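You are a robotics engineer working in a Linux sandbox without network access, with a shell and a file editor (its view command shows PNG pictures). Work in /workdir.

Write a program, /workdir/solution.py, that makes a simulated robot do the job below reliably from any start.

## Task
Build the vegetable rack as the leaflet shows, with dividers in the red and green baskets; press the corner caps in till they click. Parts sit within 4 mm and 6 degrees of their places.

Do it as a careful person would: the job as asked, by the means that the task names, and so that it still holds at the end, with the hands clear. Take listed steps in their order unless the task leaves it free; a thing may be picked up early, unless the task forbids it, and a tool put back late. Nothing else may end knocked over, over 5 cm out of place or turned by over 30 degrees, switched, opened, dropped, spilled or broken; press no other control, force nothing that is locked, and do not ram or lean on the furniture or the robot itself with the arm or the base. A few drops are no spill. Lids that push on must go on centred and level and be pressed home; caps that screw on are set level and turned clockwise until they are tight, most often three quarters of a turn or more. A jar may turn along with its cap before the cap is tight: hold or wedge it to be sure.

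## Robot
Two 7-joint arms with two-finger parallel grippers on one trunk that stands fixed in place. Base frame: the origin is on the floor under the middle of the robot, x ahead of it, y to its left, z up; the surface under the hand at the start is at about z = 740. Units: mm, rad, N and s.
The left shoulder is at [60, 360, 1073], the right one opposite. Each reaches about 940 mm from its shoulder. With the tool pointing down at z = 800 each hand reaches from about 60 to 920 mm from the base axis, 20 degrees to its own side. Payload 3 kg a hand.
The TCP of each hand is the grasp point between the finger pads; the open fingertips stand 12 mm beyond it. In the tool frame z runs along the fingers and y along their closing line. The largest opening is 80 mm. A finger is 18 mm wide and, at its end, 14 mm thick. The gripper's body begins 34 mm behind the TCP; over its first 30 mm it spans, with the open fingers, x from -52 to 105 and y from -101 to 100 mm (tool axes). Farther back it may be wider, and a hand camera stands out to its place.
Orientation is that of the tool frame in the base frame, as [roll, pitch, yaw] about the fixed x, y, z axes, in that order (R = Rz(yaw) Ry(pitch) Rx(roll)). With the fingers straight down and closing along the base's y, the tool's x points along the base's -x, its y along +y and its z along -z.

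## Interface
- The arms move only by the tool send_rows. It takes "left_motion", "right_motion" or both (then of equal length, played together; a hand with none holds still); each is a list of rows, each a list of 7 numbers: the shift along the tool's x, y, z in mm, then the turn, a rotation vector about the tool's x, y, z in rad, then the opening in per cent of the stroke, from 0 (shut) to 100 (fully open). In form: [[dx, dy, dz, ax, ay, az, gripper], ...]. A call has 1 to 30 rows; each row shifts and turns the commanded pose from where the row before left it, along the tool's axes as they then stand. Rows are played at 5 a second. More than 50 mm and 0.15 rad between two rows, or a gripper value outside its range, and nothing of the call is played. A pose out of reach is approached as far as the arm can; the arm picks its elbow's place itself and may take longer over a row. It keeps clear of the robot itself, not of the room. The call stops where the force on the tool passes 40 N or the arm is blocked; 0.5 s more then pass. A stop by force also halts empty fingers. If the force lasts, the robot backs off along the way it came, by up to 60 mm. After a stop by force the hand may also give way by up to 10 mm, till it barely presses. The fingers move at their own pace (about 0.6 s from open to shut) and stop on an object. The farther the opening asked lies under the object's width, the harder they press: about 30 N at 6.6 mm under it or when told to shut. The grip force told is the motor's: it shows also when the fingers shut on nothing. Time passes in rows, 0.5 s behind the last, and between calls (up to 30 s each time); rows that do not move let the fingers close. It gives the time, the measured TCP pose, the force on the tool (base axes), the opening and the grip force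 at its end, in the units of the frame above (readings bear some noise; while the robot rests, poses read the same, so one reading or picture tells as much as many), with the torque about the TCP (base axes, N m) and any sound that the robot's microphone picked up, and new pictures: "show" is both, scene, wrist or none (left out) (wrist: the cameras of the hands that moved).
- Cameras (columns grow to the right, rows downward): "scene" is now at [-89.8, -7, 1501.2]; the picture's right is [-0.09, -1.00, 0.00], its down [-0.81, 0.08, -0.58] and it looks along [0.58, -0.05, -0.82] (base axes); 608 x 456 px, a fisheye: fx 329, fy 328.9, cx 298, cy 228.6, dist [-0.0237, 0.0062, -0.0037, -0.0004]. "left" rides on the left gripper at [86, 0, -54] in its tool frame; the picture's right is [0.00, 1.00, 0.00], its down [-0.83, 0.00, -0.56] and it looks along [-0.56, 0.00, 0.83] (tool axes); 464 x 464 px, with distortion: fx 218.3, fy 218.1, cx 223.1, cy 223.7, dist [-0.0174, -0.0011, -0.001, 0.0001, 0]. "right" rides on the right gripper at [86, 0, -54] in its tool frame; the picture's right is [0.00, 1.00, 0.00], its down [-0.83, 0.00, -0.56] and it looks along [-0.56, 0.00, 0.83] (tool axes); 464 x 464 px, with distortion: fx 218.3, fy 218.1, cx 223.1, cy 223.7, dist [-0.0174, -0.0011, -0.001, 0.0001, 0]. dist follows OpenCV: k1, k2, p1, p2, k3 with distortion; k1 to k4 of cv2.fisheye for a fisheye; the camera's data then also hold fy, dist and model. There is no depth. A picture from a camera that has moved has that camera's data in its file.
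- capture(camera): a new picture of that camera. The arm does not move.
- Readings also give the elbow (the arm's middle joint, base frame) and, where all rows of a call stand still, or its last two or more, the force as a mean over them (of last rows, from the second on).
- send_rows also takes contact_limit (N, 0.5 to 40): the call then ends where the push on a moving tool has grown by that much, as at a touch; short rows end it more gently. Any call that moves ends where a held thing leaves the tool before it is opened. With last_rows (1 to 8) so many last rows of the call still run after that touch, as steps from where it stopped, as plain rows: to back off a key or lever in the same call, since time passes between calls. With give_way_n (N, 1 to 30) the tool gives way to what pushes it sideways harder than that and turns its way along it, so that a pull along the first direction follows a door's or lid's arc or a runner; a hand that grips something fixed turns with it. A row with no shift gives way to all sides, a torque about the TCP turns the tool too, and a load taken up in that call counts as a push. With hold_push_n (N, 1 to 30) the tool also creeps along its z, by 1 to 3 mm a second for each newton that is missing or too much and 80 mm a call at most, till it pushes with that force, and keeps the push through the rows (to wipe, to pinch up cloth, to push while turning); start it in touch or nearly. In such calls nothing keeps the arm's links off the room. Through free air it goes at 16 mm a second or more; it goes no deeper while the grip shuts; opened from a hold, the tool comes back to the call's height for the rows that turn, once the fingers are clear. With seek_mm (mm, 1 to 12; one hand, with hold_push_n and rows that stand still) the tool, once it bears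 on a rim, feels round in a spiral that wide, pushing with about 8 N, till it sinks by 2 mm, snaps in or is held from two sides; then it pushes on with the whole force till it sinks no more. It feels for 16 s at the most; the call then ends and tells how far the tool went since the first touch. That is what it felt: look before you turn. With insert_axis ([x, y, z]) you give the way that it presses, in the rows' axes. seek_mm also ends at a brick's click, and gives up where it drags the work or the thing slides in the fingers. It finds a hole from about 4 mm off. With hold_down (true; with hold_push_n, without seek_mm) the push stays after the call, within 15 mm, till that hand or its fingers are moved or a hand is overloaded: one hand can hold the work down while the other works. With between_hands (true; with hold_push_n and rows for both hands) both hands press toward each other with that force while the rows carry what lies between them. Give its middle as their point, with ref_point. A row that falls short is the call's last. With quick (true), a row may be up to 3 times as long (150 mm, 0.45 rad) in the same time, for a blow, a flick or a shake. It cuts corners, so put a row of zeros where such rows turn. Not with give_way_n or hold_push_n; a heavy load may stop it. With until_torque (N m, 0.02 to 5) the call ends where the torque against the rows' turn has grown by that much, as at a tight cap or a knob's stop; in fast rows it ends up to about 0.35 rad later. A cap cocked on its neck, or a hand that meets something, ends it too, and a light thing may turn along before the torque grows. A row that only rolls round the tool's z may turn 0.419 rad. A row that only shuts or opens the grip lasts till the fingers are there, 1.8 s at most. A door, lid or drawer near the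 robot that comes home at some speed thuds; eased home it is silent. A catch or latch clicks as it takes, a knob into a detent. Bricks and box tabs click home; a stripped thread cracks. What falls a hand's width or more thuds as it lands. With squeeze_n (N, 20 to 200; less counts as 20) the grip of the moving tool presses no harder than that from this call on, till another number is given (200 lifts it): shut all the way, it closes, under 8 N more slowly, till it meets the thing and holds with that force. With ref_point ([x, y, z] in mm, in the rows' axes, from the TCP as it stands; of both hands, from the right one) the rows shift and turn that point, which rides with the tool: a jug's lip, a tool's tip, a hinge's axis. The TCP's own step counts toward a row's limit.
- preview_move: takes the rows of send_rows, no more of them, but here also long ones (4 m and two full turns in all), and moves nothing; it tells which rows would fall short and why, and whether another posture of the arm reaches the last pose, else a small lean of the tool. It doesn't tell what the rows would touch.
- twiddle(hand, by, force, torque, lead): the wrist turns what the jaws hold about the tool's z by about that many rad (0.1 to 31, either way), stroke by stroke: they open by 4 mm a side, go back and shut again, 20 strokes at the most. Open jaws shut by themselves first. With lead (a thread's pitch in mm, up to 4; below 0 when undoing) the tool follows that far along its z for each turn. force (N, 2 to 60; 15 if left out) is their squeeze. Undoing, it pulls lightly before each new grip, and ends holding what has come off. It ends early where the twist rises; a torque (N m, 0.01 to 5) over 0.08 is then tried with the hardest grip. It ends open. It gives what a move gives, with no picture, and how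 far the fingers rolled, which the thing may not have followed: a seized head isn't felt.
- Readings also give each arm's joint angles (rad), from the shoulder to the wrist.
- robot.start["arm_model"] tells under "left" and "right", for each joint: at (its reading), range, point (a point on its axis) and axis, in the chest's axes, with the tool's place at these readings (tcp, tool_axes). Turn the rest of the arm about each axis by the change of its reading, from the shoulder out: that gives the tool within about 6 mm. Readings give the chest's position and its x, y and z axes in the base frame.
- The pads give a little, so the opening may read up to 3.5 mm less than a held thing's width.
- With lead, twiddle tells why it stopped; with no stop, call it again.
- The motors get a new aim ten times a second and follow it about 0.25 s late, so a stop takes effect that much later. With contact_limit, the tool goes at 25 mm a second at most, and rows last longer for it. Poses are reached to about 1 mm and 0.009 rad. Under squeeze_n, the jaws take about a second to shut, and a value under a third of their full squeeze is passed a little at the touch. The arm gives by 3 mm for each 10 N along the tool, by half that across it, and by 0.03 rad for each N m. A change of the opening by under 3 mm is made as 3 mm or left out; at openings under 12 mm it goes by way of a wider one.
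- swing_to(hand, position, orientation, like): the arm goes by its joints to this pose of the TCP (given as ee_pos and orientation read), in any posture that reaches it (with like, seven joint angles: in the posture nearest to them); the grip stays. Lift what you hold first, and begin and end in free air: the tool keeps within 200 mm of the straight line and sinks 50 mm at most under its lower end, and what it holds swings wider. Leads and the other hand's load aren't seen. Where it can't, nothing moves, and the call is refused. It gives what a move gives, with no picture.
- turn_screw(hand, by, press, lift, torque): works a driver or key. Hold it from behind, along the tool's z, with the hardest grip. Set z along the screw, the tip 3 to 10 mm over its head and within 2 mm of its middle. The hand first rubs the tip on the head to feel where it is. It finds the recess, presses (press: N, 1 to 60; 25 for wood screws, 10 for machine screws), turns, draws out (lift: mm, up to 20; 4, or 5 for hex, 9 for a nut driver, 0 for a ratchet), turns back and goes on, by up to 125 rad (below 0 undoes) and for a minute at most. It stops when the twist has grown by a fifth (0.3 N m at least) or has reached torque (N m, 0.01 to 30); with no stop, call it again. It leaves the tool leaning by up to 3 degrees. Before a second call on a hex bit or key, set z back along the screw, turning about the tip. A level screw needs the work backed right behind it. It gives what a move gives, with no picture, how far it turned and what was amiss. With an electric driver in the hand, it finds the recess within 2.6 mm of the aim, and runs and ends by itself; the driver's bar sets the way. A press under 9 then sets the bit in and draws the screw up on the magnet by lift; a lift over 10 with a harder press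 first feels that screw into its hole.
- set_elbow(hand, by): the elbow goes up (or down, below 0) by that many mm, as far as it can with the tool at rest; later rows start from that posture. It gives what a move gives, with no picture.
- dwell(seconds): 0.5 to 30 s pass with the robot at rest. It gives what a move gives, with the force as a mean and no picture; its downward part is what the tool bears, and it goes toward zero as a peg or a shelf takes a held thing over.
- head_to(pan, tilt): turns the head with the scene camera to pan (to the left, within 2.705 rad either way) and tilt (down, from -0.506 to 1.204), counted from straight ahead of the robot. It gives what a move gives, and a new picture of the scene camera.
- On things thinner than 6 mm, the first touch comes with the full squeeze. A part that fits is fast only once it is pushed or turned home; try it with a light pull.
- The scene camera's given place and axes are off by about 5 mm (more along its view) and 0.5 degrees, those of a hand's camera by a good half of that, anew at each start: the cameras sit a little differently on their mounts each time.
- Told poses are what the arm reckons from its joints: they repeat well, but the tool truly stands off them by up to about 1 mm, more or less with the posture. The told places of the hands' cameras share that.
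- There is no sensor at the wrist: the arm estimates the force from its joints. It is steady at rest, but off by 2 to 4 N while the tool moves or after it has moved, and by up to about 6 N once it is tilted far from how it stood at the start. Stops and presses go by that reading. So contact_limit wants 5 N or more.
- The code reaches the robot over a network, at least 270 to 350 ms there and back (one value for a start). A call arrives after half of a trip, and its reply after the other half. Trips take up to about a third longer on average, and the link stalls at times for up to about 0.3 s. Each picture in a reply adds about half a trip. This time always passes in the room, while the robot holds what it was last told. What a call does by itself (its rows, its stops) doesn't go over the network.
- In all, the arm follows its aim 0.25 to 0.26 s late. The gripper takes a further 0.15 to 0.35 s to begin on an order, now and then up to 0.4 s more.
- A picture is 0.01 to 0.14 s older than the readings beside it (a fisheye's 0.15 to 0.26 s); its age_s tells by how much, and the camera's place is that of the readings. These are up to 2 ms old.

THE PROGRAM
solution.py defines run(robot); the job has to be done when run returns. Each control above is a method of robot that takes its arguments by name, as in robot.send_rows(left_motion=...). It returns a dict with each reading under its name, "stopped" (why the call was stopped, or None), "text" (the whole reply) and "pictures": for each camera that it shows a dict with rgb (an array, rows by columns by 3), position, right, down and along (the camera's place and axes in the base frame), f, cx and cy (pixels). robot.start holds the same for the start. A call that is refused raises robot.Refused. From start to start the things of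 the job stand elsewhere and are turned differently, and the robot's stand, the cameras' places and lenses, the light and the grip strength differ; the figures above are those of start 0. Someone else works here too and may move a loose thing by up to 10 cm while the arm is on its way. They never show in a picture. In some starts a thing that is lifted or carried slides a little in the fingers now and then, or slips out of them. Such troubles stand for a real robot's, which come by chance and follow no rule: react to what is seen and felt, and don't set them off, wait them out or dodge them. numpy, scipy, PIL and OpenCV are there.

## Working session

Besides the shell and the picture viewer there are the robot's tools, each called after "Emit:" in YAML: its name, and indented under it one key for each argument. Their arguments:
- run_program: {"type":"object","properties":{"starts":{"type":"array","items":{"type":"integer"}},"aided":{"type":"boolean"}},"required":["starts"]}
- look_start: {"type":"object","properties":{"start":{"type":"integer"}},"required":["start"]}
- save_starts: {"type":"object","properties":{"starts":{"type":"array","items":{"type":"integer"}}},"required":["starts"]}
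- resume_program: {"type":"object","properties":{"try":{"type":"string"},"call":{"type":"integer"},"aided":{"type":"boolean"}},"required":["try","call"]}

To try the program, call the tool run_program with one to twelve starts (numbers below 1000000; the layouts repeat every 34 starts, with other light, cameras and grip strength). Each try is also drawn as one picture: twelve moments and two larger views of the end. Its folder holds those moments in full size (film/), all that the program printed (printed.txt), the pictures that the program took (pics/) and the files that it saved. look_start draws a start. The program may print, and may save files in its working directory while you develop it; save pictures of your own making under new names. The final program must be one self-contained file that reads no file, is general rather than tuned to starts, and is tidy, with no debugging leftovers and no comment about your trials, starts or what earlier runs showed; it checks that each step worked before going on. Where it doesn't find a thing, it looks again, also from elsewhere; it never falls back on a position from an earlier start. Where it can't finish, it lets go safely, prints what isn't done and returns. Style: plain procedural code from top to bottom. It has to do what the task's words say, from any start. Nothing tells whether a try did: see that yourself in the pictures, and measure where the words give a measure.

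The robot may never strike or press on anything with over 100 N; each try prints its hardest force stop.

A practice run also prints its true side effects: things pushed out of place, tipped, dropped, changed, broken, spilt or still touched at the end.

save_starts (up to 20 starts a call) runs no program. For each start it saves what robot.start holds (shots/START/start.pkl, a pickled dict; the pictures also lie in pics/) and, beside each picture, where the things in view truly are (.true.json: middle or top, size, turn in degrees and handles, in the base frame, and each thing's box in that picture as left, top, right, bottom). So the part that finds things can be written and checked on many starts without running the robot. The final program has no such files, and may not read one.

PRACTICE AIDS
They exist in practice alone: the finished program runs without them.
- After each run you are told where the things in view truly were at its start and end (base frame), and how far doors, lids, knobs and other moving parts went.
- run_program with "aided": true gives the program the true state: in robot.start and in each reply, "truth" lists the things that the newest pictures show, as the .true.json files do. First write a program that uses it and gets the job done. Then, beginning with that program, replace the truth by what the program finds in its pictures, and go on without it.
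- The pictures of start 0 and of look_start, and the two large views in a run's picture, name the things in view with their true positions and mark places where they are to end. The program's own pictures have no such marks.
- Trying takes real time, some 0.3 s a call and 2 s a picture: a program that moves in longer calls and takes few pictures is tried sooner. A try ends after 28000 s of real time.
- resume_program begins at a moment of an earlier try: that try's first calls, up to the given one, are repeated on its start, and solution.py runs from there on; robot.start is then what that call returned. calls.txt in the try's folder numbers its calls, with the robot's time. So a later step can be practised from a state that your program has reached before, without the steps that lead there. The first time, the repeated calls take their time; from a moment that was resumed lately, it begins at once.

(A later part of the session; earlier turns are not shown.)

Emit:
run_program:
  starts: [436,437,438,439,440,441,442,443,444,445,446,447]

```text
start 436: the program ran to its end; ended at 943 s after 351 calls; force stops 0; side effects: none; picture: runs/052_start436/film.png
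truly, at the start (base frame, mm): yellow rack basket middle [520.0, 195.0, 777.0], turned -90.0 degrees; green rack basket middle [561.0, -428.0, 777.0], turned 12.0 degrees; rack post middle [385.0, 70.0, 800.0], turned -90.0 degrees; rack post middle [385.0, 135.0, 800.0], turned -90.0 degrees; rack post middle [315.0, 70.0, 800.0], turned -90.0 degrees; rack post middle [315.0, 135.0, 800.0], turned -90.0 degrees; rack post middle [385.0, -230.0, 800.0], turned -90.0 degrees; rack post middle [385.0, -295.0, 800.0], turned -90.0 degrees; rack post middle [315.0, -230.0, 800.0], turned -90.0 degrees; rack post middle [315.0, -295.0, 800.0], turned -90.0 degrees; basket divider middle [350.0, -5.0, 780.0], turned -90.0 degrees; basket divider middle [350.0, -55.0, 780.0], turned -90.0 degrees; basket divider middle [350.0, -105.0, 780.0], turned -90.0 degrees; basket divider middle [350.0, -155.0, 780.0], turned -90.0 degrees; corner cap middle [253.0, 272.0, 753.0], turned 121.0 degrees; corner cap middle [335.0, 251.0, 765.0], turned -23.0 degrees
truly, at the end (base frame, mm): yellow rack basket middle [520.0, -80.0, 895.0], turned -90.0 degrees; green rack basket middle [520.0, -81.0, 1005.0], turned 90.0 degrees; rack post middle [462.0, 23.0, 840.0], turned -132.0 degrees; rack post middle [462.0, 23.0, 950.0], turned -75.0 degrees; rack post middle [462.0, -183.0, 840.0], turned -90.0 degrees; rack post middle [462.0, -183.0, 950.0], turned -77.0 degrees; rack post middle [578.0, -183.0, 950.0], turned -59.0 degrees; basket divider middle [520.0, -44.0, 1012.0], turned -90.0 degrees; basket divider middle [520.0, -115.0, 792.0], turned -90.0 degrees; basket divider middle [520.0, -117.0, 1012.0], turned -89.0 degrees; corner cap middle [462.0, 22.0, 1032.0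], turned 32.0 degrees; corner cap middle [579.0, -183.0, 1032.0], turned 172.0 degrees; corner cap middle [463.0, -184.0, 1032.0], turned -120.0 degrees; corner cap middle [578.0, 23.0, 1032.0], turned -117.0 degrees; chai holder middle [380.0, 740.0, 749.0], turned -90.0 degrees; enamel tumbler middle [545.0, 635.0, 778.0], turned -90.0 degrees
Trying again, as the right arm stopped: stopped in row 4 (right hand): the held thing left the tool; the commanded pose is now the measured one.
Trying again, as the cap wasn't seen where it had been.
The rack is built; 4 clicks were heard.

start 437: the program ran to its end; ended at 878 s after 333 calls; force stops 0; side effects: none; picture: runs/052_start437/film.png
truly, at the start (base frame, mm): yellow rack basket middle [620.0, 195.0, 777.0], turned -90.0 degrees; green rack basket middle [672.0, -338.0, 777.0], turned 30.0 degrees; rack post middle [485.0, 70.0, 800.0], turned -90.0 degrees; rack post middle [485.0, 135.0, 800.0], turned -90.0 degrees; rack post middle [415.0, 70.0, 800.0], turned -90.0 degrees; rack post middle [415.0, 135.0, 800.0], turned -90.0 degrees; rack post middle [485.0, -230.0, 800.0], turned -90.0 degrees; rack post middle [485.0, -295.0, 800.0], turned -90.0 degrees; rack post middle [415.0, -230.0, 800.0], turned -90.0 degrees; rack post middle [415.0, -295.0, 800.0], turned -90.0 degrees; basket divider middle [450.0, -5.0, 780.0], turned -90.0 degrees; basket divider middle [450.0, -55.0, 780.0], turned -90.0 degrees; basket divider middle [450.0, -105.0, 780.0], turned -90.0 degrees; basket divider middle [450.0, -155.0, 780.0], turned -90.0 degrees; corner cap middle [466.0, 28.0, 765.0], turned 37.0 degrees; corner cap middle [475.0, 193.0, 765.0], turned -151.0 degrees
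truly, at the end (base frame, mm): yellow rack basket middle [622.0, -79.0, 895.0], turned -90.0 degrees; green rack basket middle [622.0, -79.0, 1005.0], turned 90.0 degrees; rack post middle [679.0, 24.0, 840.0], turned -104.0 degrees; rack post middle [563.0, -182.0, 840.0], turned -122.0 degrees; rack post middle [563.0, 24.0, 840.0], turned -90.0 degrees; rack post middle [564.0, -182.0, 950.0], turned -92.0 degrees; rack post middle [564.0, 24.0, 950.0], turned -79.0 degrees; rack post middle [680.0, 24.0, 950.0], turned -55.0 degrees; basket divider middle [621.0, -43.0, 1012.0], turned -90.0 degrees; basket divider middle [622.0, -43.0, 792.0], turned -90.0 degrees; basket divider middle [622.0, -115.0, 792.0], turned -90.0 degrees; basket divider middle [623.0, -114.0, 1012.0], turned -90.0 degrees; corner cap middle [679.0, 24.0, 1032.0], turned 67.0 degrees; corner cap middle [563.0, 24.0, 1032.0], turned -166.0 degrees; corner cap middle [564.0, -182.0, 1032.0], turned -157.0 degrees; corner cap middle [680.0, -182.0, 1032.0], turned -128.0 degrees
Trying again, as the right arm stopped: stopped in row 4 (right hand): the held thing left the tool; the commanded pose is now the measured one.
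Trying again, as the rack wasn't seen where it had been.
The rack is built; 4 clicks were heard.

start 438: the program ran to its end; ended at 707 s after 277 calls; force stops 0; side effects: none; picture: runs/052_start438/film.png
truly, at the start (base frame, mm): yellow rack basket middle [570.0, 245.0, 777.0], turned -90.0 degrees; green rack basket middle [671.0, -309.0, 776.0], turned -28.0 degrees; rack post middle [435.0, 120.0, 800.0], turned -90.0 degrees; rack post middle [435.0, 185.0, 800.0], turned -90.0 degrees; rack post middle [365.0, 120.0, 800.0], turned -90.0 degrees; rack post middle [365.0, 185.0, 800.0], turned -90.0 degrees; rack post middle [435.0, -180.0, 800.0], turned -90.0 degrees; rack post middle [435.0, -245.0, 800.0], turned -90.0 degrees; rack post middle [365.0, -180.0, 800.0], turned -90.0 degrees; rack post middle [365.0, -245.0, 800.0], turned -90.0 degrees; basket divider middle [400.0, 45.0, 780.0], turned -90.0 degrees; basket divider middle [400.0, -5.0, 780.0], turned -90.0 degrees; basket divider middle [400.0, -55.0, 780.0], turned -90.0 degrees; basket divider middle [400.0, -105.0, 780.0], turned -90.0 degrees; corner cap middle [330.0, 251.0, 765.0], turned 15.0 degrees; corner cap middle [430.0, 348.0, 765.0], turned -91.0 degrees
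truly, at the end (base frame, mm): yellow rack basket middle [570.0, -30.0, 895.0], turned -90.0 degrees; green rack basket middle [571.0, -30.0, 1005.0], turned 90.0 degrees; rack post middle [512.0, 73.0, 950.0], turned -91.0 degrees; rack post middle [629.0, 73.0, 950.0], turned -90.0 degrees; rack post middle [513.0, -133.0, 950.0], turned -105.0 degrees; rack post middle [512.0, 73.0, 840.0], turned -76.0 degrees; rack post middle [628.0, 73.0, 840.0], turned -75.0 degrees; rack post middle [512.0, -133.0, 840.0], turned -104.0 degrees; basket divider middle [571.0, 6.0, 1012.0], turned -90.0 degrees; basket divider middle [571.0, -67.0, 1012.0], turned -90.0 degrees; corner cap middle [629.0, 73.0, 1032.0], turned -15.0 degrees; corner cap middle [513.0, 73.0, 1032.0], turned 179.0 degrees; corner cap middle [628.0, -133.0, 1032.0], turned -73.0 degrees; corner cap middle [512.0, -133.0, 1032.0], turned 25.0 degrees; chai holder middle [430.0, 790.0, 749.0], turned -90.0 degrees
The rack is built; 4 clicks were heard.

start 439: the program ran to its end; ended at 808 s after 300 calls; force stops 0; side effects: none; picture: runs/052_start439/film.png
truly, at the start (base frame, mm): yellow rack basket middle [486.0, 432.0, 777.0], turned -18.0 degrees; green rack basket middle [538.0, -224.0, 777.0], turned 77.0 degrees; rack post middle [385.0, 220.0, 800.0], turned -90.0 degrees; rack post middle [385.0, 285.0, 800.0], turned -90.0 degrees; rack post middle [315.0, 220.0, 800.0], turned -90.0 degrees; rack post middle [315.0, 285.0, 800.0], turned -90.0 degrees; rack post middle [385.0, -80.0, 800.0], turned -90.0 degrees; rack post middle [385.0, -145.0, 800.0], turned -90.0 degrees; rack post middle [315.0, -80.0, 800.0], turned -90.0 degrees; rack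 post middle [315.0, -145.0, 800.0], turned -90.0 degrees; basket divider middle [350.0, 145.0, 780.0], turned -90.0 degrees; basket divider middle [350.0, 95.0, 780.0], turned -90.0 degrees; basket divider middle [350.0, 45.0, 780.0], turned -90.0 degrees; basket divider middle [350.0, -5.0, 780.0], turned -90.0 degrees; corner cap middle [619.0, 244.0, 753.0], turned -96.0 degrees; corner cap middle [250.0, 135.0, 753.0], turned -9.0 degrees
truly, at the end (base frame, mm): yellow rack basket middle [520.0, 70.0, 895.0], turned -90.0 degrees; green rack basket middle [520.0, 70.0, 1005.0], turned 90.0 degrees; rack post middle [462.0, -33.0, 840.0], turned -105.0 degrees; rack post middle [462.0, 173.0, 840.0], turned -104.0 degrees; rack post middle [462.0, 173.0, 950.0], turned -104.0 degrees; rack post middle [578.0, 173.0, 950.0], turned -121.0 degrees; rack post middle [578.0, 173.0, 840.0], turned -60.0 degrees; rack post middle [462.0, -33.0, 950.0], turned -59.0 degrees; basket divider middle [520.0, 106.0, 1012.0], turned -90.0 degrees; basket divider middle [520.0, 106.0, 792.0], turned -90.0 degrees; basket divider middle [520.0, 34.0, 1012.0], turned -90.0 degrees; corner cap middle [578.0, -33.0, 1032.0], turned -6.0 degrees; corner cap middle [462.0, 173.0, 1032.0], turned -99.0 degrees; corner cap middle [462.0, -33.0, 1032.0], turned -93.0 degrees; corner cap middle [578.0, 173.0, 1032.0], turned -100.0 degrees; enamel tumbler middle [545.0, 785.0, 778.0], turned -90.0 degrees
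The rack is built; 4 clicks were heard.

start 440: the program ran to its end; ended at 993 s after 350 calls; force stops 0; side effects: none; picture: runs/052_start440/film.png
truly, at the start (base frame, mm): yellow rack basket middle [570.0, 345.0, 777.0], turned -90.0 degrees; green rack basket middle [632.0, -219.0, 777.0], turned 153.0 degrees; rack post middle [435.0, 220.0, 800.0], turned -90.0 degrees; rack post middle [435.0, 285.0, 800.0], turned -90.0 degrees; rack post middle [365.0, 220.0, 800.0], turned -90.0 degrees; rack post middle [365.0, 285.0, 800.0], turned -90.0 degrees; rack post middle [435.0, -80.0, 800.0], turned -90.0 degrees; rack post middle [435.0, -145.0, 800.0], turned -90.0 degrees; rack post middle [365.0, -80.0, 800.0], turned -90.0 degrees; rack post middle [365.0, -145.0, 800.0], turned -90.0 degrees; basket divider middle [400.0, 145.0, 780.0], turned -90.0 degrees; basket divider middle [400.0, 95.0, 780.0], turned -90.0 degrees; basket divider middle [400.0, 45.0, 780.0], turned -90.0 degrees; basket divider middle [400.0, -5.0, 780.0], turned -90.0 degrees; corner cap middle [395.0, 415.0, 765.0], turned 105.0 degrees; corner cap middle [447.0, 391.0, 765.0], turned -14.0 degrees
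truly, at the end (base frame, mm): yellow rack basket middle [571.0, 70.0, 895.0], turned -90.0 degrees; green rack basket middle [572.0, 70.0, 1005.0], turned -90.0 degrees; rack post middle [514.0, 174.0, 950.0], turned -90.0 degrees; rack post middle [513.0, -33.0, 950.0], turned -90.0 degrees; rack post middle [629.0, -33.0, 950.0], turned -136.0 degrees; rack post middle [628.0, -33.0, 840.0], turned -90.0 degrees; rack post middle [513.0, 173.0, 840.0], turned -60.0 degrees; rack post middle [512.0, -33.0, 840.0], turned -90.0 degrees; basket divider middle [572.0, 106.0, 1012.0], turned -91.0 degrees; basket divider middle [571.0, 106.0, 792.0], turned -90.0 degrees; basket divider middle [570.0, 34.0, 792.0], turned -91.0 degrees; basket divider middle [572.0, 34.0, 1012.0], turned -90.0 degrees; corner cap middle [629.0, -33.0, 1032.0], turned -2.0 degrees; corner cap middle [630.0, 173.0, 1032.0], turned 31.0 degrees; corner cap middle [514.0, 173.0, 1032.0], turned -110.0 degrees; corner cap middle [513.0, -33.0, 1032.0], turned -121.0 degrees
Trying again, as the cap wasn't seen where it had been.
Trying again, as the cap needs a new grip.
The rack is built; 4 clicks were heard.

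start 441: the program ran to its end; ended at 716 s after 281 calls; force stops 0; side effects: none; picture: runs/052_start441/film.png
truly, at the start (base frame, mm): yellow rack basket middle [564.0, 408.0, 777.0], turned 91.0 degrees; green rack basket middle [504.0, -227.0, 777.0], turned 87.0 degrees; rack post middle [385.0, 220.0, 800.0], turned -90.0 degrees; rack post middle [385.0, 285.0, 800.0], turned -90.0 degrees; rack post middle [315.0, 220.0, 800.0], turned -90.0 degrees; rack post middle [315.0, 285.0, 800.0], turned -90.0 degrees; rack post middle [385.0, -80.0, 800.0], turned -90.0 degrees; rack post middle [385.0, -145.0, 800.0], turned -90.0 degrees; rack post middle [315.0, -80.0, 800.0], turned -90.0 degrees; rack post middle [315.0, -145.0, 800.0], turned -90.0 degrees; basket divider middle [350.0, 145.0, 780.0], turned -90.0 degrees; basket divider middle [350.0, 95.0, 780.0], turned -90.0 degrees; basket divider middle [350.0, 45.0, 780.0], turned -90.0 degrees; basket divider middle [350.0, -5.0, 780.0], turned -90.0 degrees; corner cap middle [253.0, 365.0, 753.0], turned 96.0 degrees; corner cap middle [303.0, 398.0, 765.0], turned 83.0 degrees
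truly, at the end (base frame, mm): yellow rack basket middle [520.0, 69.0, 895.0], turned 90.0 degrees; green rack basket middle [521.0, 69.0, 1005.0], turned 90.0 degrees; rack post middle [462.0, 172.0, 840.0], turned -90.0 degrees; rack post middle [463.0, 172.0, 950.0], turned -90.0 degrees; rack post middle [578.0, 172.0, 950.0], turned -120.0 degrees; rack post middle [462.0, -34.0, 840.0], turned -74.0 degrees; rack post middle [463.0, -34.0, 950.0], turned -75.0 degrees; basket divider middle [522.0, 106.0, 1012.0], turned -90.0 degrees; basket divider middle [519.0, 106.0, 792.0], turned -90.0 degrees; basket divider middle [521.0, 33.0, 1012.0], turned -90.0 degrees; corner cap middle [579.0, 172.0, 1032.0], turned 68.0 degrees; corner cap middle [463.0, 172.0, 1032.0], turned -6.0 degrees; corner cap middle [579.0, -34.0, 1032.0], turned -81.0 degrees; corner cap middle [463.0, -34.0, 1032.0], turned -87.0 degrees
The rack is built; 4 clicks were heard.

start 442: the program ran to its end; ended at 2129 s after 739 calls; force stops 0; side effects: none; picture: runs/052_start442/film.png
truly, at the start (base frame, mm): yellow rack basket middle [520.0, 195.0, 777.0], turned -90.0 degrees; green rack basket middle [558.0, -379.0, 777.0], turned -152.0 degrees; rack post middle [385.0, 70.0, 800.0], turned -90.0 degrees; rack post middle [385.0, 135.0, 800.0], turned -90.0 degrees; rack post middle [315.0, 70.0, 800.0], turned -90.0 degrees; rack post middle [315.0, 135.0, 800.0], turned -90.0 degrees; rack post middle [385.0, -230.0, 800.0], turned -90.0 degrees; rack post middle [385.0, -295.0, 800.0], turned -90.0 degrees; rack post middle [315.0, -230.0, 800.0], turned -90.0 degrees; rack post middle [315.0, -295.0, 800.0], turned -90.0 degrees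; basket divider middle [350.0, -5.0, 780.0], turned -90.0 degrees; basket divider middle [350.0, -55.0, 780.0], turned -90.0 degrees; basket divider middle [350.0, -105.0, 780.0], turned -90.0 degrees; basket divider middle [350.0, -155.0, 780.0], turned -90.0 degrees; corner cap middle [384.0, 305.0, 765.0], turned 124.0 degrees; corner cap middle [276.0, 280.0, 765.0], turned -112.0 degrees
truly, at the end (base frame, mm): yellow rack basket middle [520.0, -80.0, 895.0], turned -90.0 degrees; green rack basket middle [519.0, -80.0, 1005.0], turned -90.0 degrees; rack post middle [462.0, 24.0, 840.0], turned -106.0 degrees; rack post middle [578.0, 23.0, 840.0], turned -75.0 degrees; rack post middle [462.0, 23.0, 950.0], turned -76.0 degrees; rack post middle [461.0, -183.0, 840.0], turned -90.0 degrees; rack post middle [462.0, -183.0, 950.0], turned -90.0 degrees; basket divider middle [519.0, -44.0, 1012.0], turned -90.0 degrees; basket divider middle [521.0, -43.0, 792.0], turned -90.0 degrees; basket divider middle [519.0, -116.0, 792.0], turned -90.0 degrees; basket divider middle [519.0, -116.0, 1012.0], turned -90.0 degrees; corner cap middle [577.0, 23.0, 1032.0], turned 108.0 degrees; corner cap middle [404.0, 15.0, 763.0], turned -90.0 degrees; corner cap middle [461.0, -183.0, 1032.0], turned -56.0 degrees; corner cap middle [577.0, -183.0, 1032.0], turned 23.0 degrees; chai holder middle [380.0, 740.0, 749.0], turned -90.0 degrees
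Trying again, as the right arm stopped: stopped in row 4 (right hand): the held thing left the tool; the commanded pose is now the measured one.
Trying again, as the left arm stopped: stopped in row 21 (left hand): the held thing left the tool; the commanded pose is now the measured one.
Trying again, as the cap needs a new grip.
Trying again, as the cap needs a new grip.
Trying again, as the cap needs a new grip.
Trying again, as the cap needs a new grip.
Trying again, as the cap needs a new grip.
Trying again, as the cap needs a new grip.
Trying again, as the cap needs a new grip.
Trying again, as the cap needs a new grip.
Trying again, as the cap needs a new grip.
Trying again, as the cap needs a new grip.
Trying again, as the cap needs a new grip.
Trying again, as the cap needs a new grip.
Trying again, as the cap needs a new grip.
Stopped, as a step keeps going wrong. Not done: caps on the green basket.

start 443: the program ran to its end; ended at 892 s after 269 calls; force stops 0; side effects: none; picture: runs/052_start443/film.png
truly, at the start (base frame, mm): yellow rack basket middle [620.0, 295.0, 777.0], turned -90.0 degrees; green rack basket middle [691.0, -297.0, 777.0], turned -145.0 degrees; rack post middle [485.0, 170.0, 800.0], turned -90.0 degrees; rack post middle [485.0, 235.0, 800.0], turned -90.0 degrees; rack post middle [415.0, 170.0, 800.0], turned -90.0 degrees; rack post middle [415.0, 235.0, 800.0], turned -90.0 degrees; rack post middle [485.0, -130.0, 800.0], turned -90.0 degrees; rack post middle [485.0, -195.0, 800.0], turned -90.0 degrees; rack post middle [415.0, -130.0, 800.0], turned -90.0 degrees; rack post middle [415.0, -195.0, 800.0], turned -90.0 degrees; basket divider middle [450.0, 95.0, 780.0], turned -90.0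 degrees; basket divider middle [450.0, 45.0, 780.0], turned -90.0 degrees; basket divider middle [450.0, -5.0, 780.0], turned -90.0 degrees; basket divider middle [450.0, -55.0, 780.0], turned -90.0 degrees; corner cap middle [352.0, 235.0, 753.0], turned 114.0 degrees; corner cap middle [485.0, 374.0, 765.0], turned 70.0 degrees
truly, at the end (base frame, mm): yellow rack basket middle [621.0, 19.0, 895.0], turned -90.0 degrees; green rack basket middle [691.0, -297.0, 777.0], turned -145.0 degrees; rack post middle [538.0, 81.0, 763.0], turned 180.0 degrees; rack post middle [563.0, -83.0, 840.0], turned -105.0 degrees; rack post middle [562.0, 122.0, 840.0], turned -45.0 degrees; rack post middle [563.0, -84.0, 950.0], turned -91.0 degrees; rack post middle [679.0, -84.0, 950.0], turned -105.0 degrees; rack post middle [679.0, 122.0, 950.0], turned -104.0 degrees; basket divider middle [450.0, 95.0, 780.0], turned -90.0 degrees; basket divider middle [620.0, 56.0, 792.0], turned -90.0 degrees; basket divider middle [621.0, -17.0, 792.0], turned -90.0 degrees; basket divider middle [450.0, -55.0, 780.0], turned -90.0 degrees; corner cap middle [352.0, 235.0, 753.0], turned 114.0 degrees; corner cap middle [485.0, 374.0, 765.0], turned 70.0 degrees; corner cap middle [465.0, -341.0, 765.0], turned -40.0 degrees; corner cap middle [408.0, -90.0, 765.0], turned 180.0 degrees
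Trying again, as the left arm stopped: stopped in row 10 (left hand): the held thing left the tool; the commanded pose is now the measured one.
Trying again, as the left arm stopped: stopped in row 7 (left hand): the held thing left the tool; the commanded pose is now the measured one.
Trying again, as the post needs a new grip.
Trying again, as the post needs a new grip.
Trying again, as the post needs a new grip.
Stopped, as no grip gets a post to its place. Not done: posts on the yellow basket, green basket on the yellow basket, dividers on the green basket, caps on the green basket.

start 444: the program ran to its end; ended at 846 s after 331 calls; force stops 0; side effects: none; picture: runs/052_start444/film.png
truly, at the start (base frame, mm): yellow rack basket middle [569.0, 272.0, 777.0], turned -78.0 degrees; green rack basket middle [583.0, -366.0, 777.0], turned 93.0 degrees; rack post middle [435.0, 120.0, 800.0], turned -90.0 degrees; rack post middle [435.0, 185.0, 800.0], turned -90.0 degrees; rack post middle [365.0, 120.0, 800.0], turned -90.0 degrees; rack post middle [365.0, 185.0, 800.0], turned -90.0 degrees; rack post middle [435.0, -180.0, 800.0], turned -90.0 degrees; rack post middle [435.0, -245.0, 800.0], turned -90.0 degrees; rack post middle [365.0, -180.0, 800.0], turned -90.0 degrees; rack post middle [365.0, -245.0, 800.0], turned -90.0 degrees; basket divider middle [400.0, 45.0, 780.0], turned -90.0 degrees; basket divider middle [400.0, -5.0, 780.0], turned -90.0 degrees; basket divider middle [400.0, -55.0, 780.0], turned -90.0 degrees; basket divider middle [400.0, -105.0, 780.0], turned -90.0 degrees; corner cap middle [391.0, 304.0, 765.0], turned -131.0 degrees; corner cap middle [403.0, 248.0, 765.0], turned 132.0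 degrees
truly, at the end (base frame, mm): yellow rack basket middle [570.0, -30.0, 895.0], turned -90.0 degrees; green rack basket middle [571.0, -30.0, 1005.0], turned 90.0 degrees; rack post middle [512.0, 73.0, 840.0], turned -90.0 degrees; rack post middle [513.0, 73.0, 950.0], turned -105.0 degrees; rack post middle [629.0, 73.0, 950.0], turned -66.0 degrees; rack post middle [628.0, 73.0, 840.0], turned -75.0 degrees; rack post middle [512.0, -133.0, 840.0], turned -90.0 degrees; rack post middle [513.0, -133.0, 950.0], turned -103.0 degrees; basket divider middle [570.0, 7.0, 1012.0], turned -90.0 degrees; basket divider middle [570.0, -66.0, 1012.0], turned -90.0 degrees; corner cap middle [629.0, 73.0, 1032.0], turned -171.0 degrees; corner cap middle [513.0, 73.0, 1032.0], turned 13.0 degrees; corner cap middle [629.0, -133.0, 1032.0], turned 84.0 degrees; corner cap middle [513.0, -133.0, 1032.0], turned -14.0 degrees; chai holder middle [430.0, 790.0, 749.0], turned -90.0 degrees
Trying again, as the left arm stopped: stopped in row 7 (left hand): the held thing left the tool; the commanded pose is now the measured one.
Trying again, as the post needs a new grip.
The rack is built; 4 clicks were heard.

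start 445: the program ran to its end; ended at 782 s after 293 calls; force stops 0; side effects: none; picture: runs/052_start445/film.png
truly, at the start (base frame, mm): yellow rack basket middle [855.0, 355.0, 777.0], turned -85.0 degrees; green rack basket middle [874.0, -264.0, 777.0], turned 136.0 degrees; rack post middle [685.0, 170.0, 800.0], turned -90.0 degrees; rack post middle [685.0, 235.0, 800.0], turned -90.0 degrees; rack post middle [615.0, 170.0, 800.0], turned -90.0 degrees; rack post middle [615.0, 235.0, 800.0], turned -90.0 degrees; rack post middle [685.0, -130.0, 800.0], turned -90.0 degrees; rack post middle [685.0, -195.0, 800.0], turned -90.0 degrees; rack post middle [615.0, -130.0, 800.0], turned -90.0 degrees; rack post middle [615.0, -195.0, 800.0], turned -90.0 degrees; basket divider middle [650.0, 95.0, 780.0], turned -90.0 degrees; basket divider middle [650.0, 45.0, 780.0], turned -90.0 degrees; basket divider middle [650.0, -5.0, 780.0], turned -90.0 degrees; basket divider middle [650.0, -55.0, 780.0], turned -90.0 degrees; corner cap middle [739.0, 398.0, 765.0], turned 149.0 degrees; corner cap middle [640.0, 375.0, 765.0], turned 36.0 degrees
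truly, at the end (base frame, mm): yellow rack basket middle [821.0, 20.0, 895.0], turned -90.0 degrees; green rack basket middle [821.0, 20.0, 1005.0], turned 90.0 degrees; rack post middle [763.0, 123.0, 840.0], turned -90.0 degrees; rack post middle [879.0, 124.0, 840.0], turned -29.0 degrees; rack post middle [763.0, 124.0, 950.0], turned -90.0 degrees; rack post middle [879.0, 123.0, 950.0], turned -75.0 degrees; rack post middle [764.0, -83.0, 840.0], turned -90.0 degrees; rack post middle [763.0, -83.0, 950.0], turned -91.0 degrees; basket divider middle [822.0, 56.0, 1012.0], turned -90.0 degrees; basket divider middle [821.0, 56.0, 792.0], turned -90.0 degrees; basket divider middle [821.0, -16.0, 1012.0], turned -90.0 degrees; corner cap middle [764.0, 123.0, 1032.0], turned -150.0 degrees; corner cap middle [880.0, 123.0, 1032.0], turned 6.0 degrees; corner cap middle [763.0, -83.0, 1032.0], turned -150.0 degrees
The rack is built; 4 clicks were heard.

start 446: the program ran to its end; ended at 801 s after 303 calls; force stops 0; side effects: none; picture: runs/052_start446/film.png
truly, at the start (base frame, mm): yellow rack basket middle [520.0, 345.0, 777.0], turned -90.0 degrees; green rack basket middle [546.0, -257.0, 777.0], turned 98.0 degrees; rack post middle [385.0, 220.0, 800.0], turned -90.0 degrees; rack post middle [385.0, 285.0, 800.0], turned -90.0 degrees; rack post middle [315.0, 220.0, 800.0], turned -90.0 degrees; rack post middle [315.0, 285.0, 800.0], turned -90.0 degrees; rack post middle [385.0, -80.0, 800.0], turned -90.0 degrees; rack post middle [385.0, -145.0, 800.0], turned -90.0 degrees; rack post middle [315.0, -80.0, 800.0], turned -90.0 degrees; rack post middle [315.0, -145.0, 800.0], turned -90.0 degrees; basket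 divider middle [350.0, 145.0, 780.0], turned -90.0 degrees; basket divider middle [350.0, 95.0, 780.0], turned -90.0 degrees; basket divider middle [350.0, 45.0, 780.0], turned -90.0 degrees; basket divider middle [350.0, -5.0, 780.0], turned -90.0 degrees; corner cap middle [271.0, 224.0, 765.0], turned -70.0 degrees; corner cap middle [303.0, 441.0, 765.0], turned -17.0 degrees
truly, at the end (base frame, mm): yellow rack basket middle [520.0, 70.0, 895.0], turned -90.0 degrees; green rack basket middle [521.0, 70.0, 1005.0], turned 90.0 degrees; rack post middle [462.0, 172.0, 840.0], turned -90.0 degrees; rack post middle [578.0, 172.0, 840.0], turned -104.0 degrees; rack post middle [462.0, 173.0, 950.0], turned -89.0 degrees; rack post middle [579.0, 173.0, 950.0], turned -120.0 degrees; rack post middle [462.0, -34.0, 840.0], turned -75.0 degrees; rack post middle [463.0, -33.0, 950.0], turned -60.0 degrees; basket divider middle [521.0, 106.0, 1012.0], turned -90.0 degrees; basket divider middle [521.0, 106.0, 792.0], turned -90.0 degrees; basket divider middle [521.0, 33.0, 792.0], turned -90.0 degrees; basket divider middle [520.0, 34.0, 1012.0], turned -90.0 degrees; corner cap middle [463.0, 173.0, 1032.0], turned -167.0 degrees; corner cap middle [579.0, 173.0, 1032.0], turned -34.0 degrees; corner cap middle [463.0, -33.0, 1032.0], turned -159.0 degrees; corner cap middle [579.0, -33.0, 1032.0], turned -153.0 degrees
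Trying again, as the cap wasn't seen where it had been.
The rack is built; 4 clicks were heard.

start 447: the program ran to its end; ended at 808 s after 294 calls; force stops 0; side effects: none; picture: runs/052_start447/film.png
truly, at the start (base frame, mm): yellow rack basket middle [520.0, 345.0, 777.0], turned -90.0 degrees; green rack basket middle [591.0, -272.0, 777.0], turned 83.0 degrees; rack post middle [385.0, 220.0, 800.0], turned -90.0 degrees; rack post middle [385.0, 285.0, 800.0], turned -90.0 degrees; rack post middle [315.0, 220.0, 800.0], turned -90.0 degrees; rack post middle [315.0, 285.0, 800.0], turned -90.0 degrees; rack post middle [385.0, -80.0, 800.0], turned -90.0 degrees; rack post middle [385.0, -145.0, 800.0], turned -90.0 degrees; rack post middle [315.0, -80.0, 800.0], turned -90.0 degrees; rack post middle [315.0, -145.0, 800.0], turned -90.0 degrees; basket divider middle [350.0, 145.0, 780.0], turned -90.0 degrees; basket divider middle [350.0, 95.0, 780.0], turned -90.0 degrees; basket divider middle [350.0, 45.0, 780.0], turned -90.0 degrees; basket divider middle [350.0, -5.0, 780.0], turned -90.0 degrees; corner cap middle [422.0, 339.0, 765.0], turned -16.0 degrees; corner cap middle [254.0, 150.0, 753.0], turned -124.0 degrees
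truly, at the end (base frame, mm): yellow rack basket middle [520.0, 70.0, 895.0], turned -90.0 degrees; green rack basket middle [520.0, 70.0, 1005.0], turned 90.0 degrees; rack post middle [461.0, 173.0, 840.0], turned -90.0 degrees; rack post middle [577.0, 173.0, 840.0], turned -90.0 degrees; rack post middle [461.0, 173.0, 950.0], turned -89.0 degrees; rack post middle [578.0, 174.0, 950.0], turned -120.0 degrees; rack post middle [462.0, -33.0, 840.0], turned -89.0 degrees; rack post middle [463.0, -33.0, 950.0], turned -59.0 degrees; basket divider middle [520.0, 107.0, 1012.0], turned -90.0 degrees; basket divider middle [520.0, 105.0, 792.0], turned -90.0 degrees; basket divider middle [520.0, 35.0, 1012.0], turned -90.0 degrees; corner cap middle [462.0, 173.0, 1032.0], turned -106.0 degrees; corner cap middle [579.0, -32.0, 1032.0], turned 161.0 degrees; corner cap middle [578.0, 174.0, 1032.0], turned 47.0 degrees; corner cap middle [463.0, -33.0, 1032.0], turned 39.0 degrees; enamel tumbler middle [545.0, 785.0, 778.0], turned -90.0 degrees
The rack is built; 4 clicks were heard.
```

View /workdir/runs/052_start442/film.png

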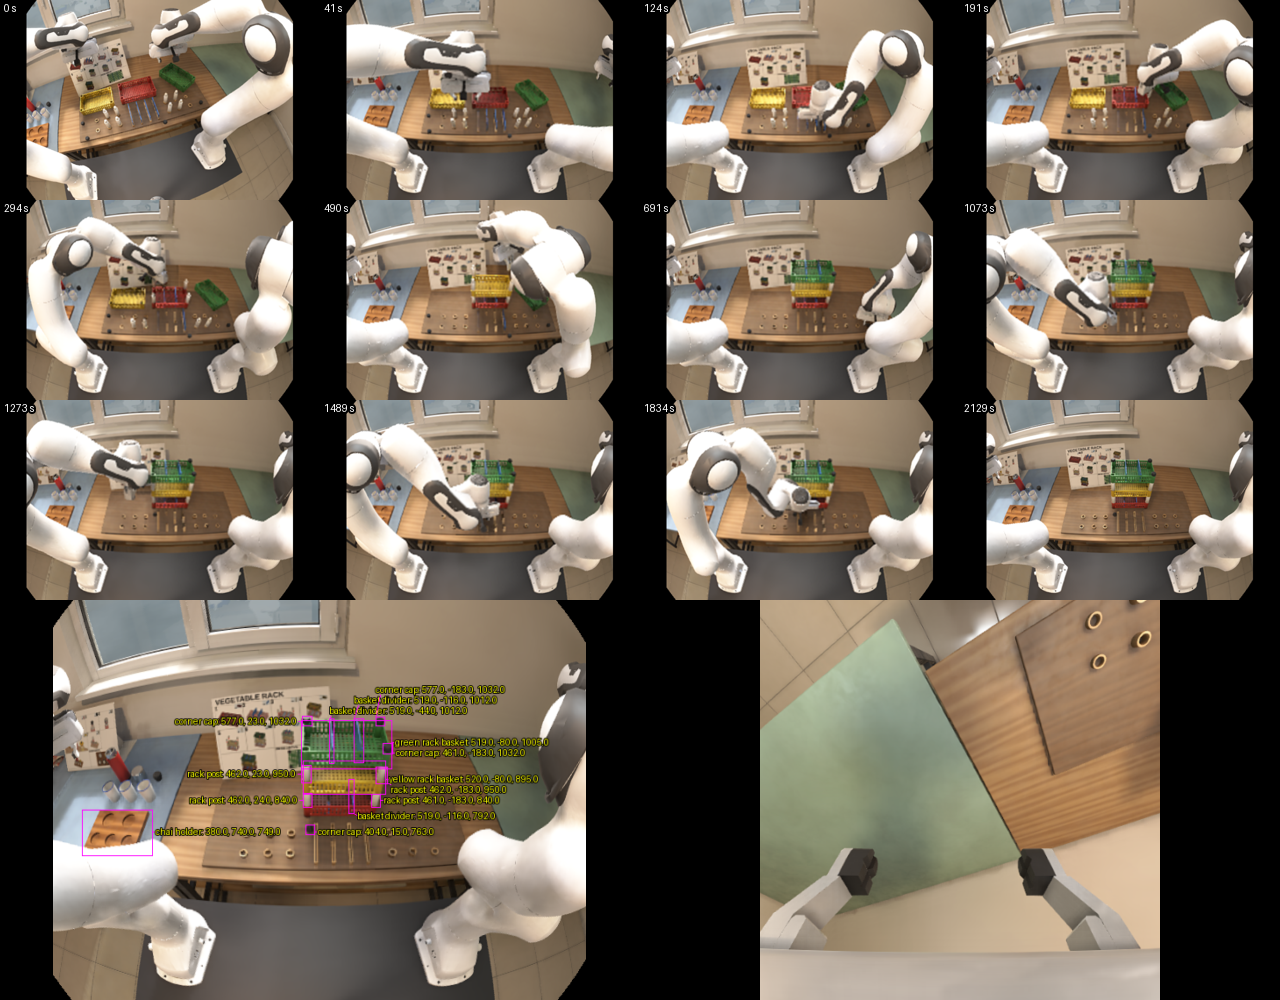

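View /workdir/runs/052_start443/film.png

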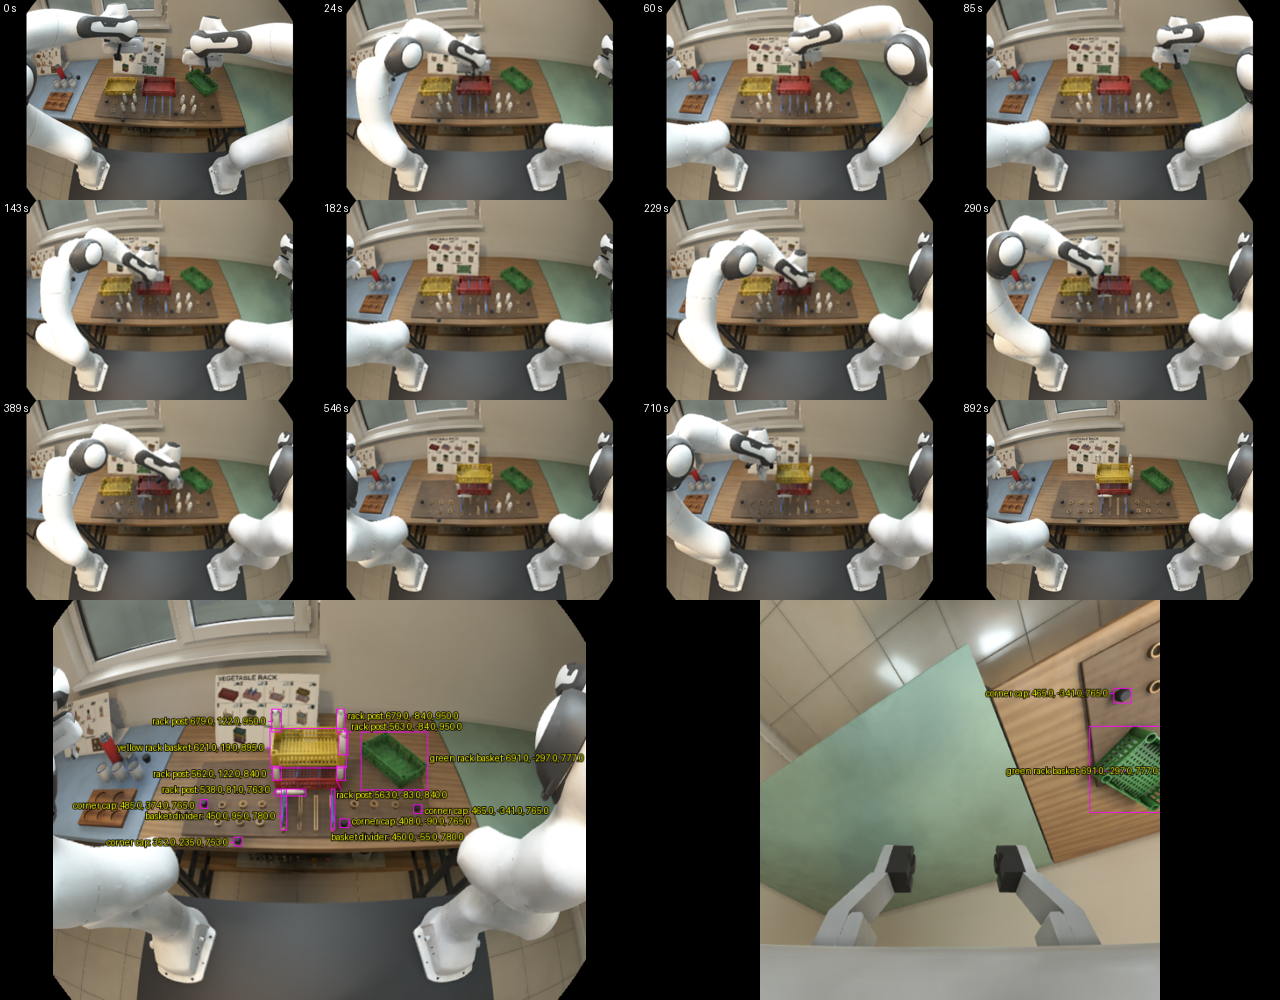

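```bash
cd /workdir/runs; for r in 052_start442 052_start443; do echo $r; ls $r/pics | grep png | sed 's/.png//; s/_left/l/; s/_right/r/' | tr '\n' ' ' | cut -c300-; echo; done
```

```text
052_start442
 239r 245r 250r 254r 260r 265r 269r 275r 282l 286l 292l 298r 302r 308r 312r 317r 323r 328l 337r 339r 341r 344l 346l 348l 351l 353l 355l 359r 361r 363r 366l 368l 370l 373l 375l 377l 382r 384r 386r 389l 391l 393l 396l 398l 400l 410r 412r 414r 417l 419l 421l 423l 426l 428l 446r 448r 450r 453l 455l 457l 459l 461l 463l 480r 482r 484r 487l 489l 491l 494l 496l 498l 517r 519r 522r 525l 527l 529l 531l 533l 535l 554r 556r 558r 561l 563l 565l 567l 569l 572l 589r 591r 593r 596l 598l 601l 603l 605l 607l 628r 630r 632r 636l 638l 640l 642l 644l 646l 668r 670r 672r 675l 677l 679l 681l 683l 685l 706r 708r 710r 713l 715l 717l 719l 721l 723l 742r 744r 746r 749l 751l 753l 755l 757l 759l 780r 782r 784r 787l 789l 791l 793l 795l 797l 

052_start443
 230r 235r 240r 244r 249r 254l 256l 258l 260l 262l 264l 267l 269l 271l 274l 276l 278l 280l 282l 284l 286l 288l 290l 293l 295l 297l 299l 301l 303l 305l 307l 309l 
```

```bash
cd /workdir/runs/052_start442/pics; python3 - <<'E'
from PIL import Image
ns=[353,375,398,426,461,496,533,569,605,644,683,721,757,795]
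ims=[Image.open(f'{n}_left.png').crop((82,110,382,370)) for n in ns]
W=Image.new('RGB',(1500,780))
for k,i in enumerate(ims): W.paste(i,((k%5)*300,(k//5)*260))
W.save('/tmp/m.png')
E
cd ..; awk '$1>=296 && $1<=430 {printf "%s:%d:%s ", $1,$2,substr($4,1,2)}' calls.txt
```

```text
296:740:se 297:741:ca 298:744:se 299:744:ca 300:747:se 301:747:ca 302:754:se 303:758:se 304:759:ca 305:762:se 306:762:ca 307:764:se 308:765:ca 309:777:se 310:777:ca 311:781:se 312:781:ca 313:784:se 314:785:ca 315:822:se 316:827:se 317:827:ca 318:830:se 319:830:ca 320:833:se 321:833:ca 322:840:se 323:845:se 324:845:ca 325:848:se 326:848:ca 327:851:se 328:852:ca 329:869:se 330:870:ca 331:873:se 332:874:ca 333:877:se 334:877:ca 335:914:se 336:916:se 337:921:se 338:922:ca 339:925:se 340:925:ca 341:928:se 342:928:ca 343:935:se 344:940:se 345:941:ca 346:944:se 347:944:ca 348:947:se 349:947:ca 350:966:se 351:966:ca 352:970:se 353:970:ca 354:973:se 355:974:ca 356:1002:pr 357:1006:se 358:1009:se 359:1010:se 360:1017:se 361:1019:se 362:1023:sw 363:1029:se 364:1029:ca 365:1032:se 366:1032:ca 367:1035:se 368:1035:ca 369:1042:se 370:1046:se 371:1047:ca 372:1049:se 373:1050:ca 374:1053:se 375:1053:ca 376:1069:se 377:1069:ca 378:1072:se 379:1072:ca 380:1075:se 381:1076:ca 382:1105:pr 383:1105:pr 384:1106:pr 385:1106:pr 386:1106:pr 387:1107:pr 388:1107:pr 389:1107:pr 390:1110:se 391:1112:se 392:1114:se 393:1115:se 394:1122:se 395:1123:se 396:1126:sw 397:1132:se 398:1132:ca 399:1135:se 400:1135:ca 401:1138:se 402:1138:ca 403:1145:se 404:1149:se 405:1149:ca 406:1152:se 407:1153:ca 408:1155:se 409:1155:ca 410:1170:se 411:1170:ca 412:1174:se 413:1174:ca 414:1177:se 415:1177:ca 416:1206:pr 417:1207:pr 418:1207:pr 419:1208:pr 420:1208:pr 421:1208:pr 422:1209:pr 423:1209:pr 424:1211:se 425:1214:se 426:1215:se 427:1222:se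 428:1224:se 429:1228:sw 430:1234:se 
```

View /tmp/m.png

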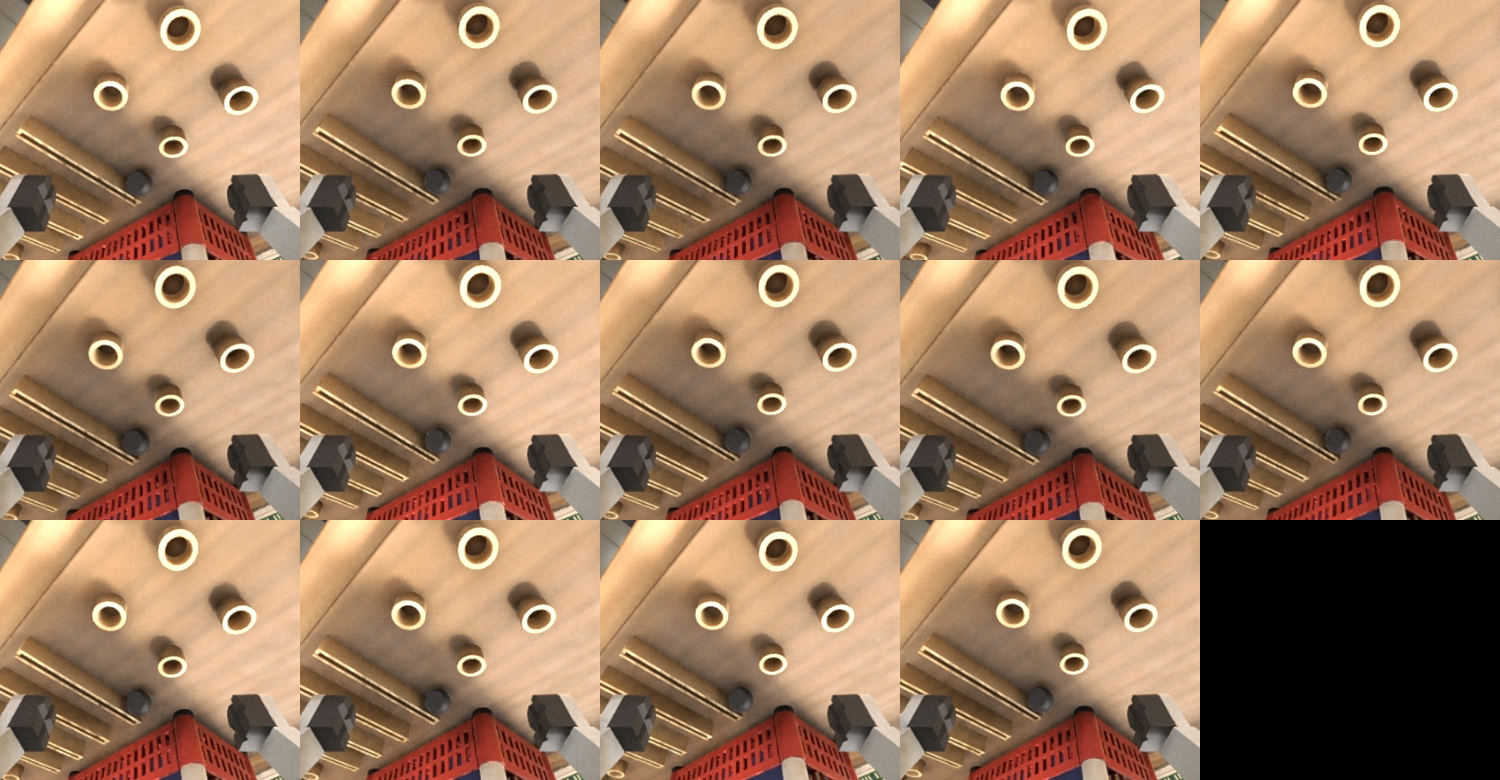

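```bash
cd /workdir/dev; sed -n '/^HAND_BOXES\|^def finger_boxes/,/^$/p' a_shapes.py; grep -n -A12 "^def finger_cloud" a_shapes.py; grep -n -A8 "^HOLDERS" a_shapes.py; cat mc.py | head -70
```

```text
def finger_boxes(width):
    gap = width / 2
    tiers = ((9, 0, 14, -8, 12), (10, 8, 22, -20, -8), (11, 13, 29, -34, -20))
    return [box(-half, half, s * (gap + inner), s * (gap + outer), z0, z1)
            for half, inner, outer, z0, z1 in tiers for s in (-1, 1)]

HAND_BOXES = [box(-18, 18, -101, 101, -100, -34), box(-24, 24, -101, 101, -100, -44),
              box(-53, 70, -18, 18, -95, -62), box(-53, -24, -18, 18, -90, -44),
              box(68, 106, -18, 18, -85, -46), box(-45, 45, -45, 45, -290, -80),
              box(-75, 45, -75, 75, -155, -105)]

210:def finger_cloud(width):
211-    return np.vstack([box_points(solid, 4.0) for solid in finger_boxes(width)])
212-
213-
214-# The top of each kind's holder, in the frame of a part that stands in it.
215-DISC = np.array([point for point in grid(span(11, 1), span(11, 1), [0]) if np.linalg.norm(point) < 11.5])
216-HOLDERS = dict(post=DISC - 32.5 * Z, cap=DISC - 2 * Z, divider=box_points(box(-67, 67, -6, 6, -8, -8), 2.0))
217-HAND_BOXES = [box(-18, 18, -101, 101, -100, -34), box(-24, 24, -101, 101, -100, -44),
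218-              box(-53, 70, -18, 18, -95, -62), box(-53, -24, -18, 18, -90, -44),
219-              box(68, 106, -18, 18, -85, -46), box(-45, 45, -45, 45, -290, -80),
220-              box(-75, 45, -75, 75, -155, -105)]
221-
222-
216:HOLDERS = dict(post=DISC - 32.5 * Z, cap=DISC - 2 * Z, divider=box_points(box(-67, 67, -6, 6, -8, -8), 2.0))
217-HAND_BOXES = [box(-18, 18, -101, 101, -100, -34), box(-24, 24, -101, 101, -100, -44),
218-              box(-53, 70, -18, 18, -95, -62), box(-53, -24, -18, 18, -90, -44),
219-              box(68, 106, -18, 18, -85, -46), box(-45, 45, -45, 45, -290, -80),
220-              box(-75, 45, -75, 75, -155, -105)]
221-
222-
# offline: can a part that has fallen anywhere be got into its seat?
from tp import *
import tp,sys,time
kind=sys.argv[1]; runs=open('/tmp/runs17.txt').read().split()
trail=[]
def transfer(cell,parts,seats,liking=no_liking):
    if not(parts and seats): return False
    p=best_plan(cell,parts,seats,liking,handling(parts))
    if not np.isfinite(p['cost']): return False
    T=seat_pose(p['seat']); trail.append(('' if p['part'].get('searched') else 'o')+p['part']['kind'][0]+('seat' if p['seat']['base']['kind'] else 'stand' if abs(T[2,2])>.9 else 'lay')+'%.0f'%(p['cost']-liking(p['part'],p['seat'])))
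    p['part']['pose']=T@p['turn'];p['part']['fitted']=p['seat']['filled']=p['seat']['base']['kind'] is not None
    return True
def sweep(cell,parts,seats):
    for hand,path,shift in itertools.islice(sweeps(cell,parts[0]),1):
        trail.append('sweep%.0f'%np.linalg.norm(shift)); parts[0]['pose']=shifted(parts[0]['pose'],shift); cell['failed'][hand].append(path[0]); return True
    return False
def hand_over(cell,parts,seats):
    k=parts[0]['kind']; maps=clearances(relief(cell)); p=parts[0]
    c=min(grip_costs(cell,h,PASSING[k],k,p['pose'],maps,45).min() for h in SIDES)
    if not np.isfinite(c): return False
    trail.append('pass%.0f'%c); p['pose']=seat_pose(seats[0]); p['fitted']=seats[0]['filled']=True; return True
tp.find_again=lambda *a:None; tp.transfer=transfer; tp.sweep=sweep; tp.hand_over=hand_over; tp.print=lambda *a:None
def case(seed):
    rng=np.random.default_rng(seed); run=runs[rng.integers(len(runs))]; cell=load(run); rack=parts_of(cell,'red')[0]['pose'][:3,3]
    step=rng.choice([i for i,s in enumerate(STEPS) if s[0]==kind]); n=rng.integers(len(seats_on(cell['parts'][0],kind)))
    for i,(k,carrier) in enumerate(STEPS[:step+1]):
        ps=sorted(loose(cell,k),key=lambda p:distance(p['pose'],pose(rack))+rng.uniform(0,40)); seats=seats_on(parts_of(cell,carrier)[0],k); rng.shuffle(seats)
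        for p,s in list(zip(ps,seats))[:n if i==step else 9]: p['pose']=seat_pose(s); p['fitted']=s['filled']=True
    seats=[s for s in seats if not s['filled']]; part=ps[n]; H=padded(relief(cell,part),0); a=part['pose'][:2,3]; b=seat_pose(seats[0])[:2,3]
    for _ in range(3000):
        xy=a+(b-a)*rng.uniform(0,1)+rng.normal(size=2)*45; rests=RESTS[kind][rng.choice([1,1,2]) if kind=='cap' else 1]
        T=shifted(rests[rng.integers(len(rests))],[*xy,BOARD])
        if abs(xy[1]-rack[1])>405 or not -245<xy[0]-rack[0]<75: continue
        if rise_needed(H,carried(T[None],SHAPES[kind]['cloud']))[0]<2.1: break
    part['pose']=T; part['searched']=True
    return run,cell,part,seats,step,n
if __name__=='__main__':
  for seed in [int(a) for a in sys.argv[2:]]:
    run,cell,part,seats,step,n=case(seed); T=part['pose']; rack=parts_of(cell,'red')[0]['pose'][:3,3]; trail.clear(); t=time.time()
    try:
        while not part['fitted']:
            persist(fit_one,cell,kind,seats,False); seats=[s for s in seats if not s['filled']]
            if not seats: break
        res='ok' if part['fitted'] else 'skipped'
    except Failure as e: res='FAIL'
    print(seed,res,'L%d'%(int(run.split('start')[1])%34),'step',step,n,(T[:2,3]-rack[:2]).round(),'%.0f'%np.degrees(np.arctan2(T[1,2],T[0,2])),*trail,'%.0fs'%(time.time()-t),flush=True)
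```

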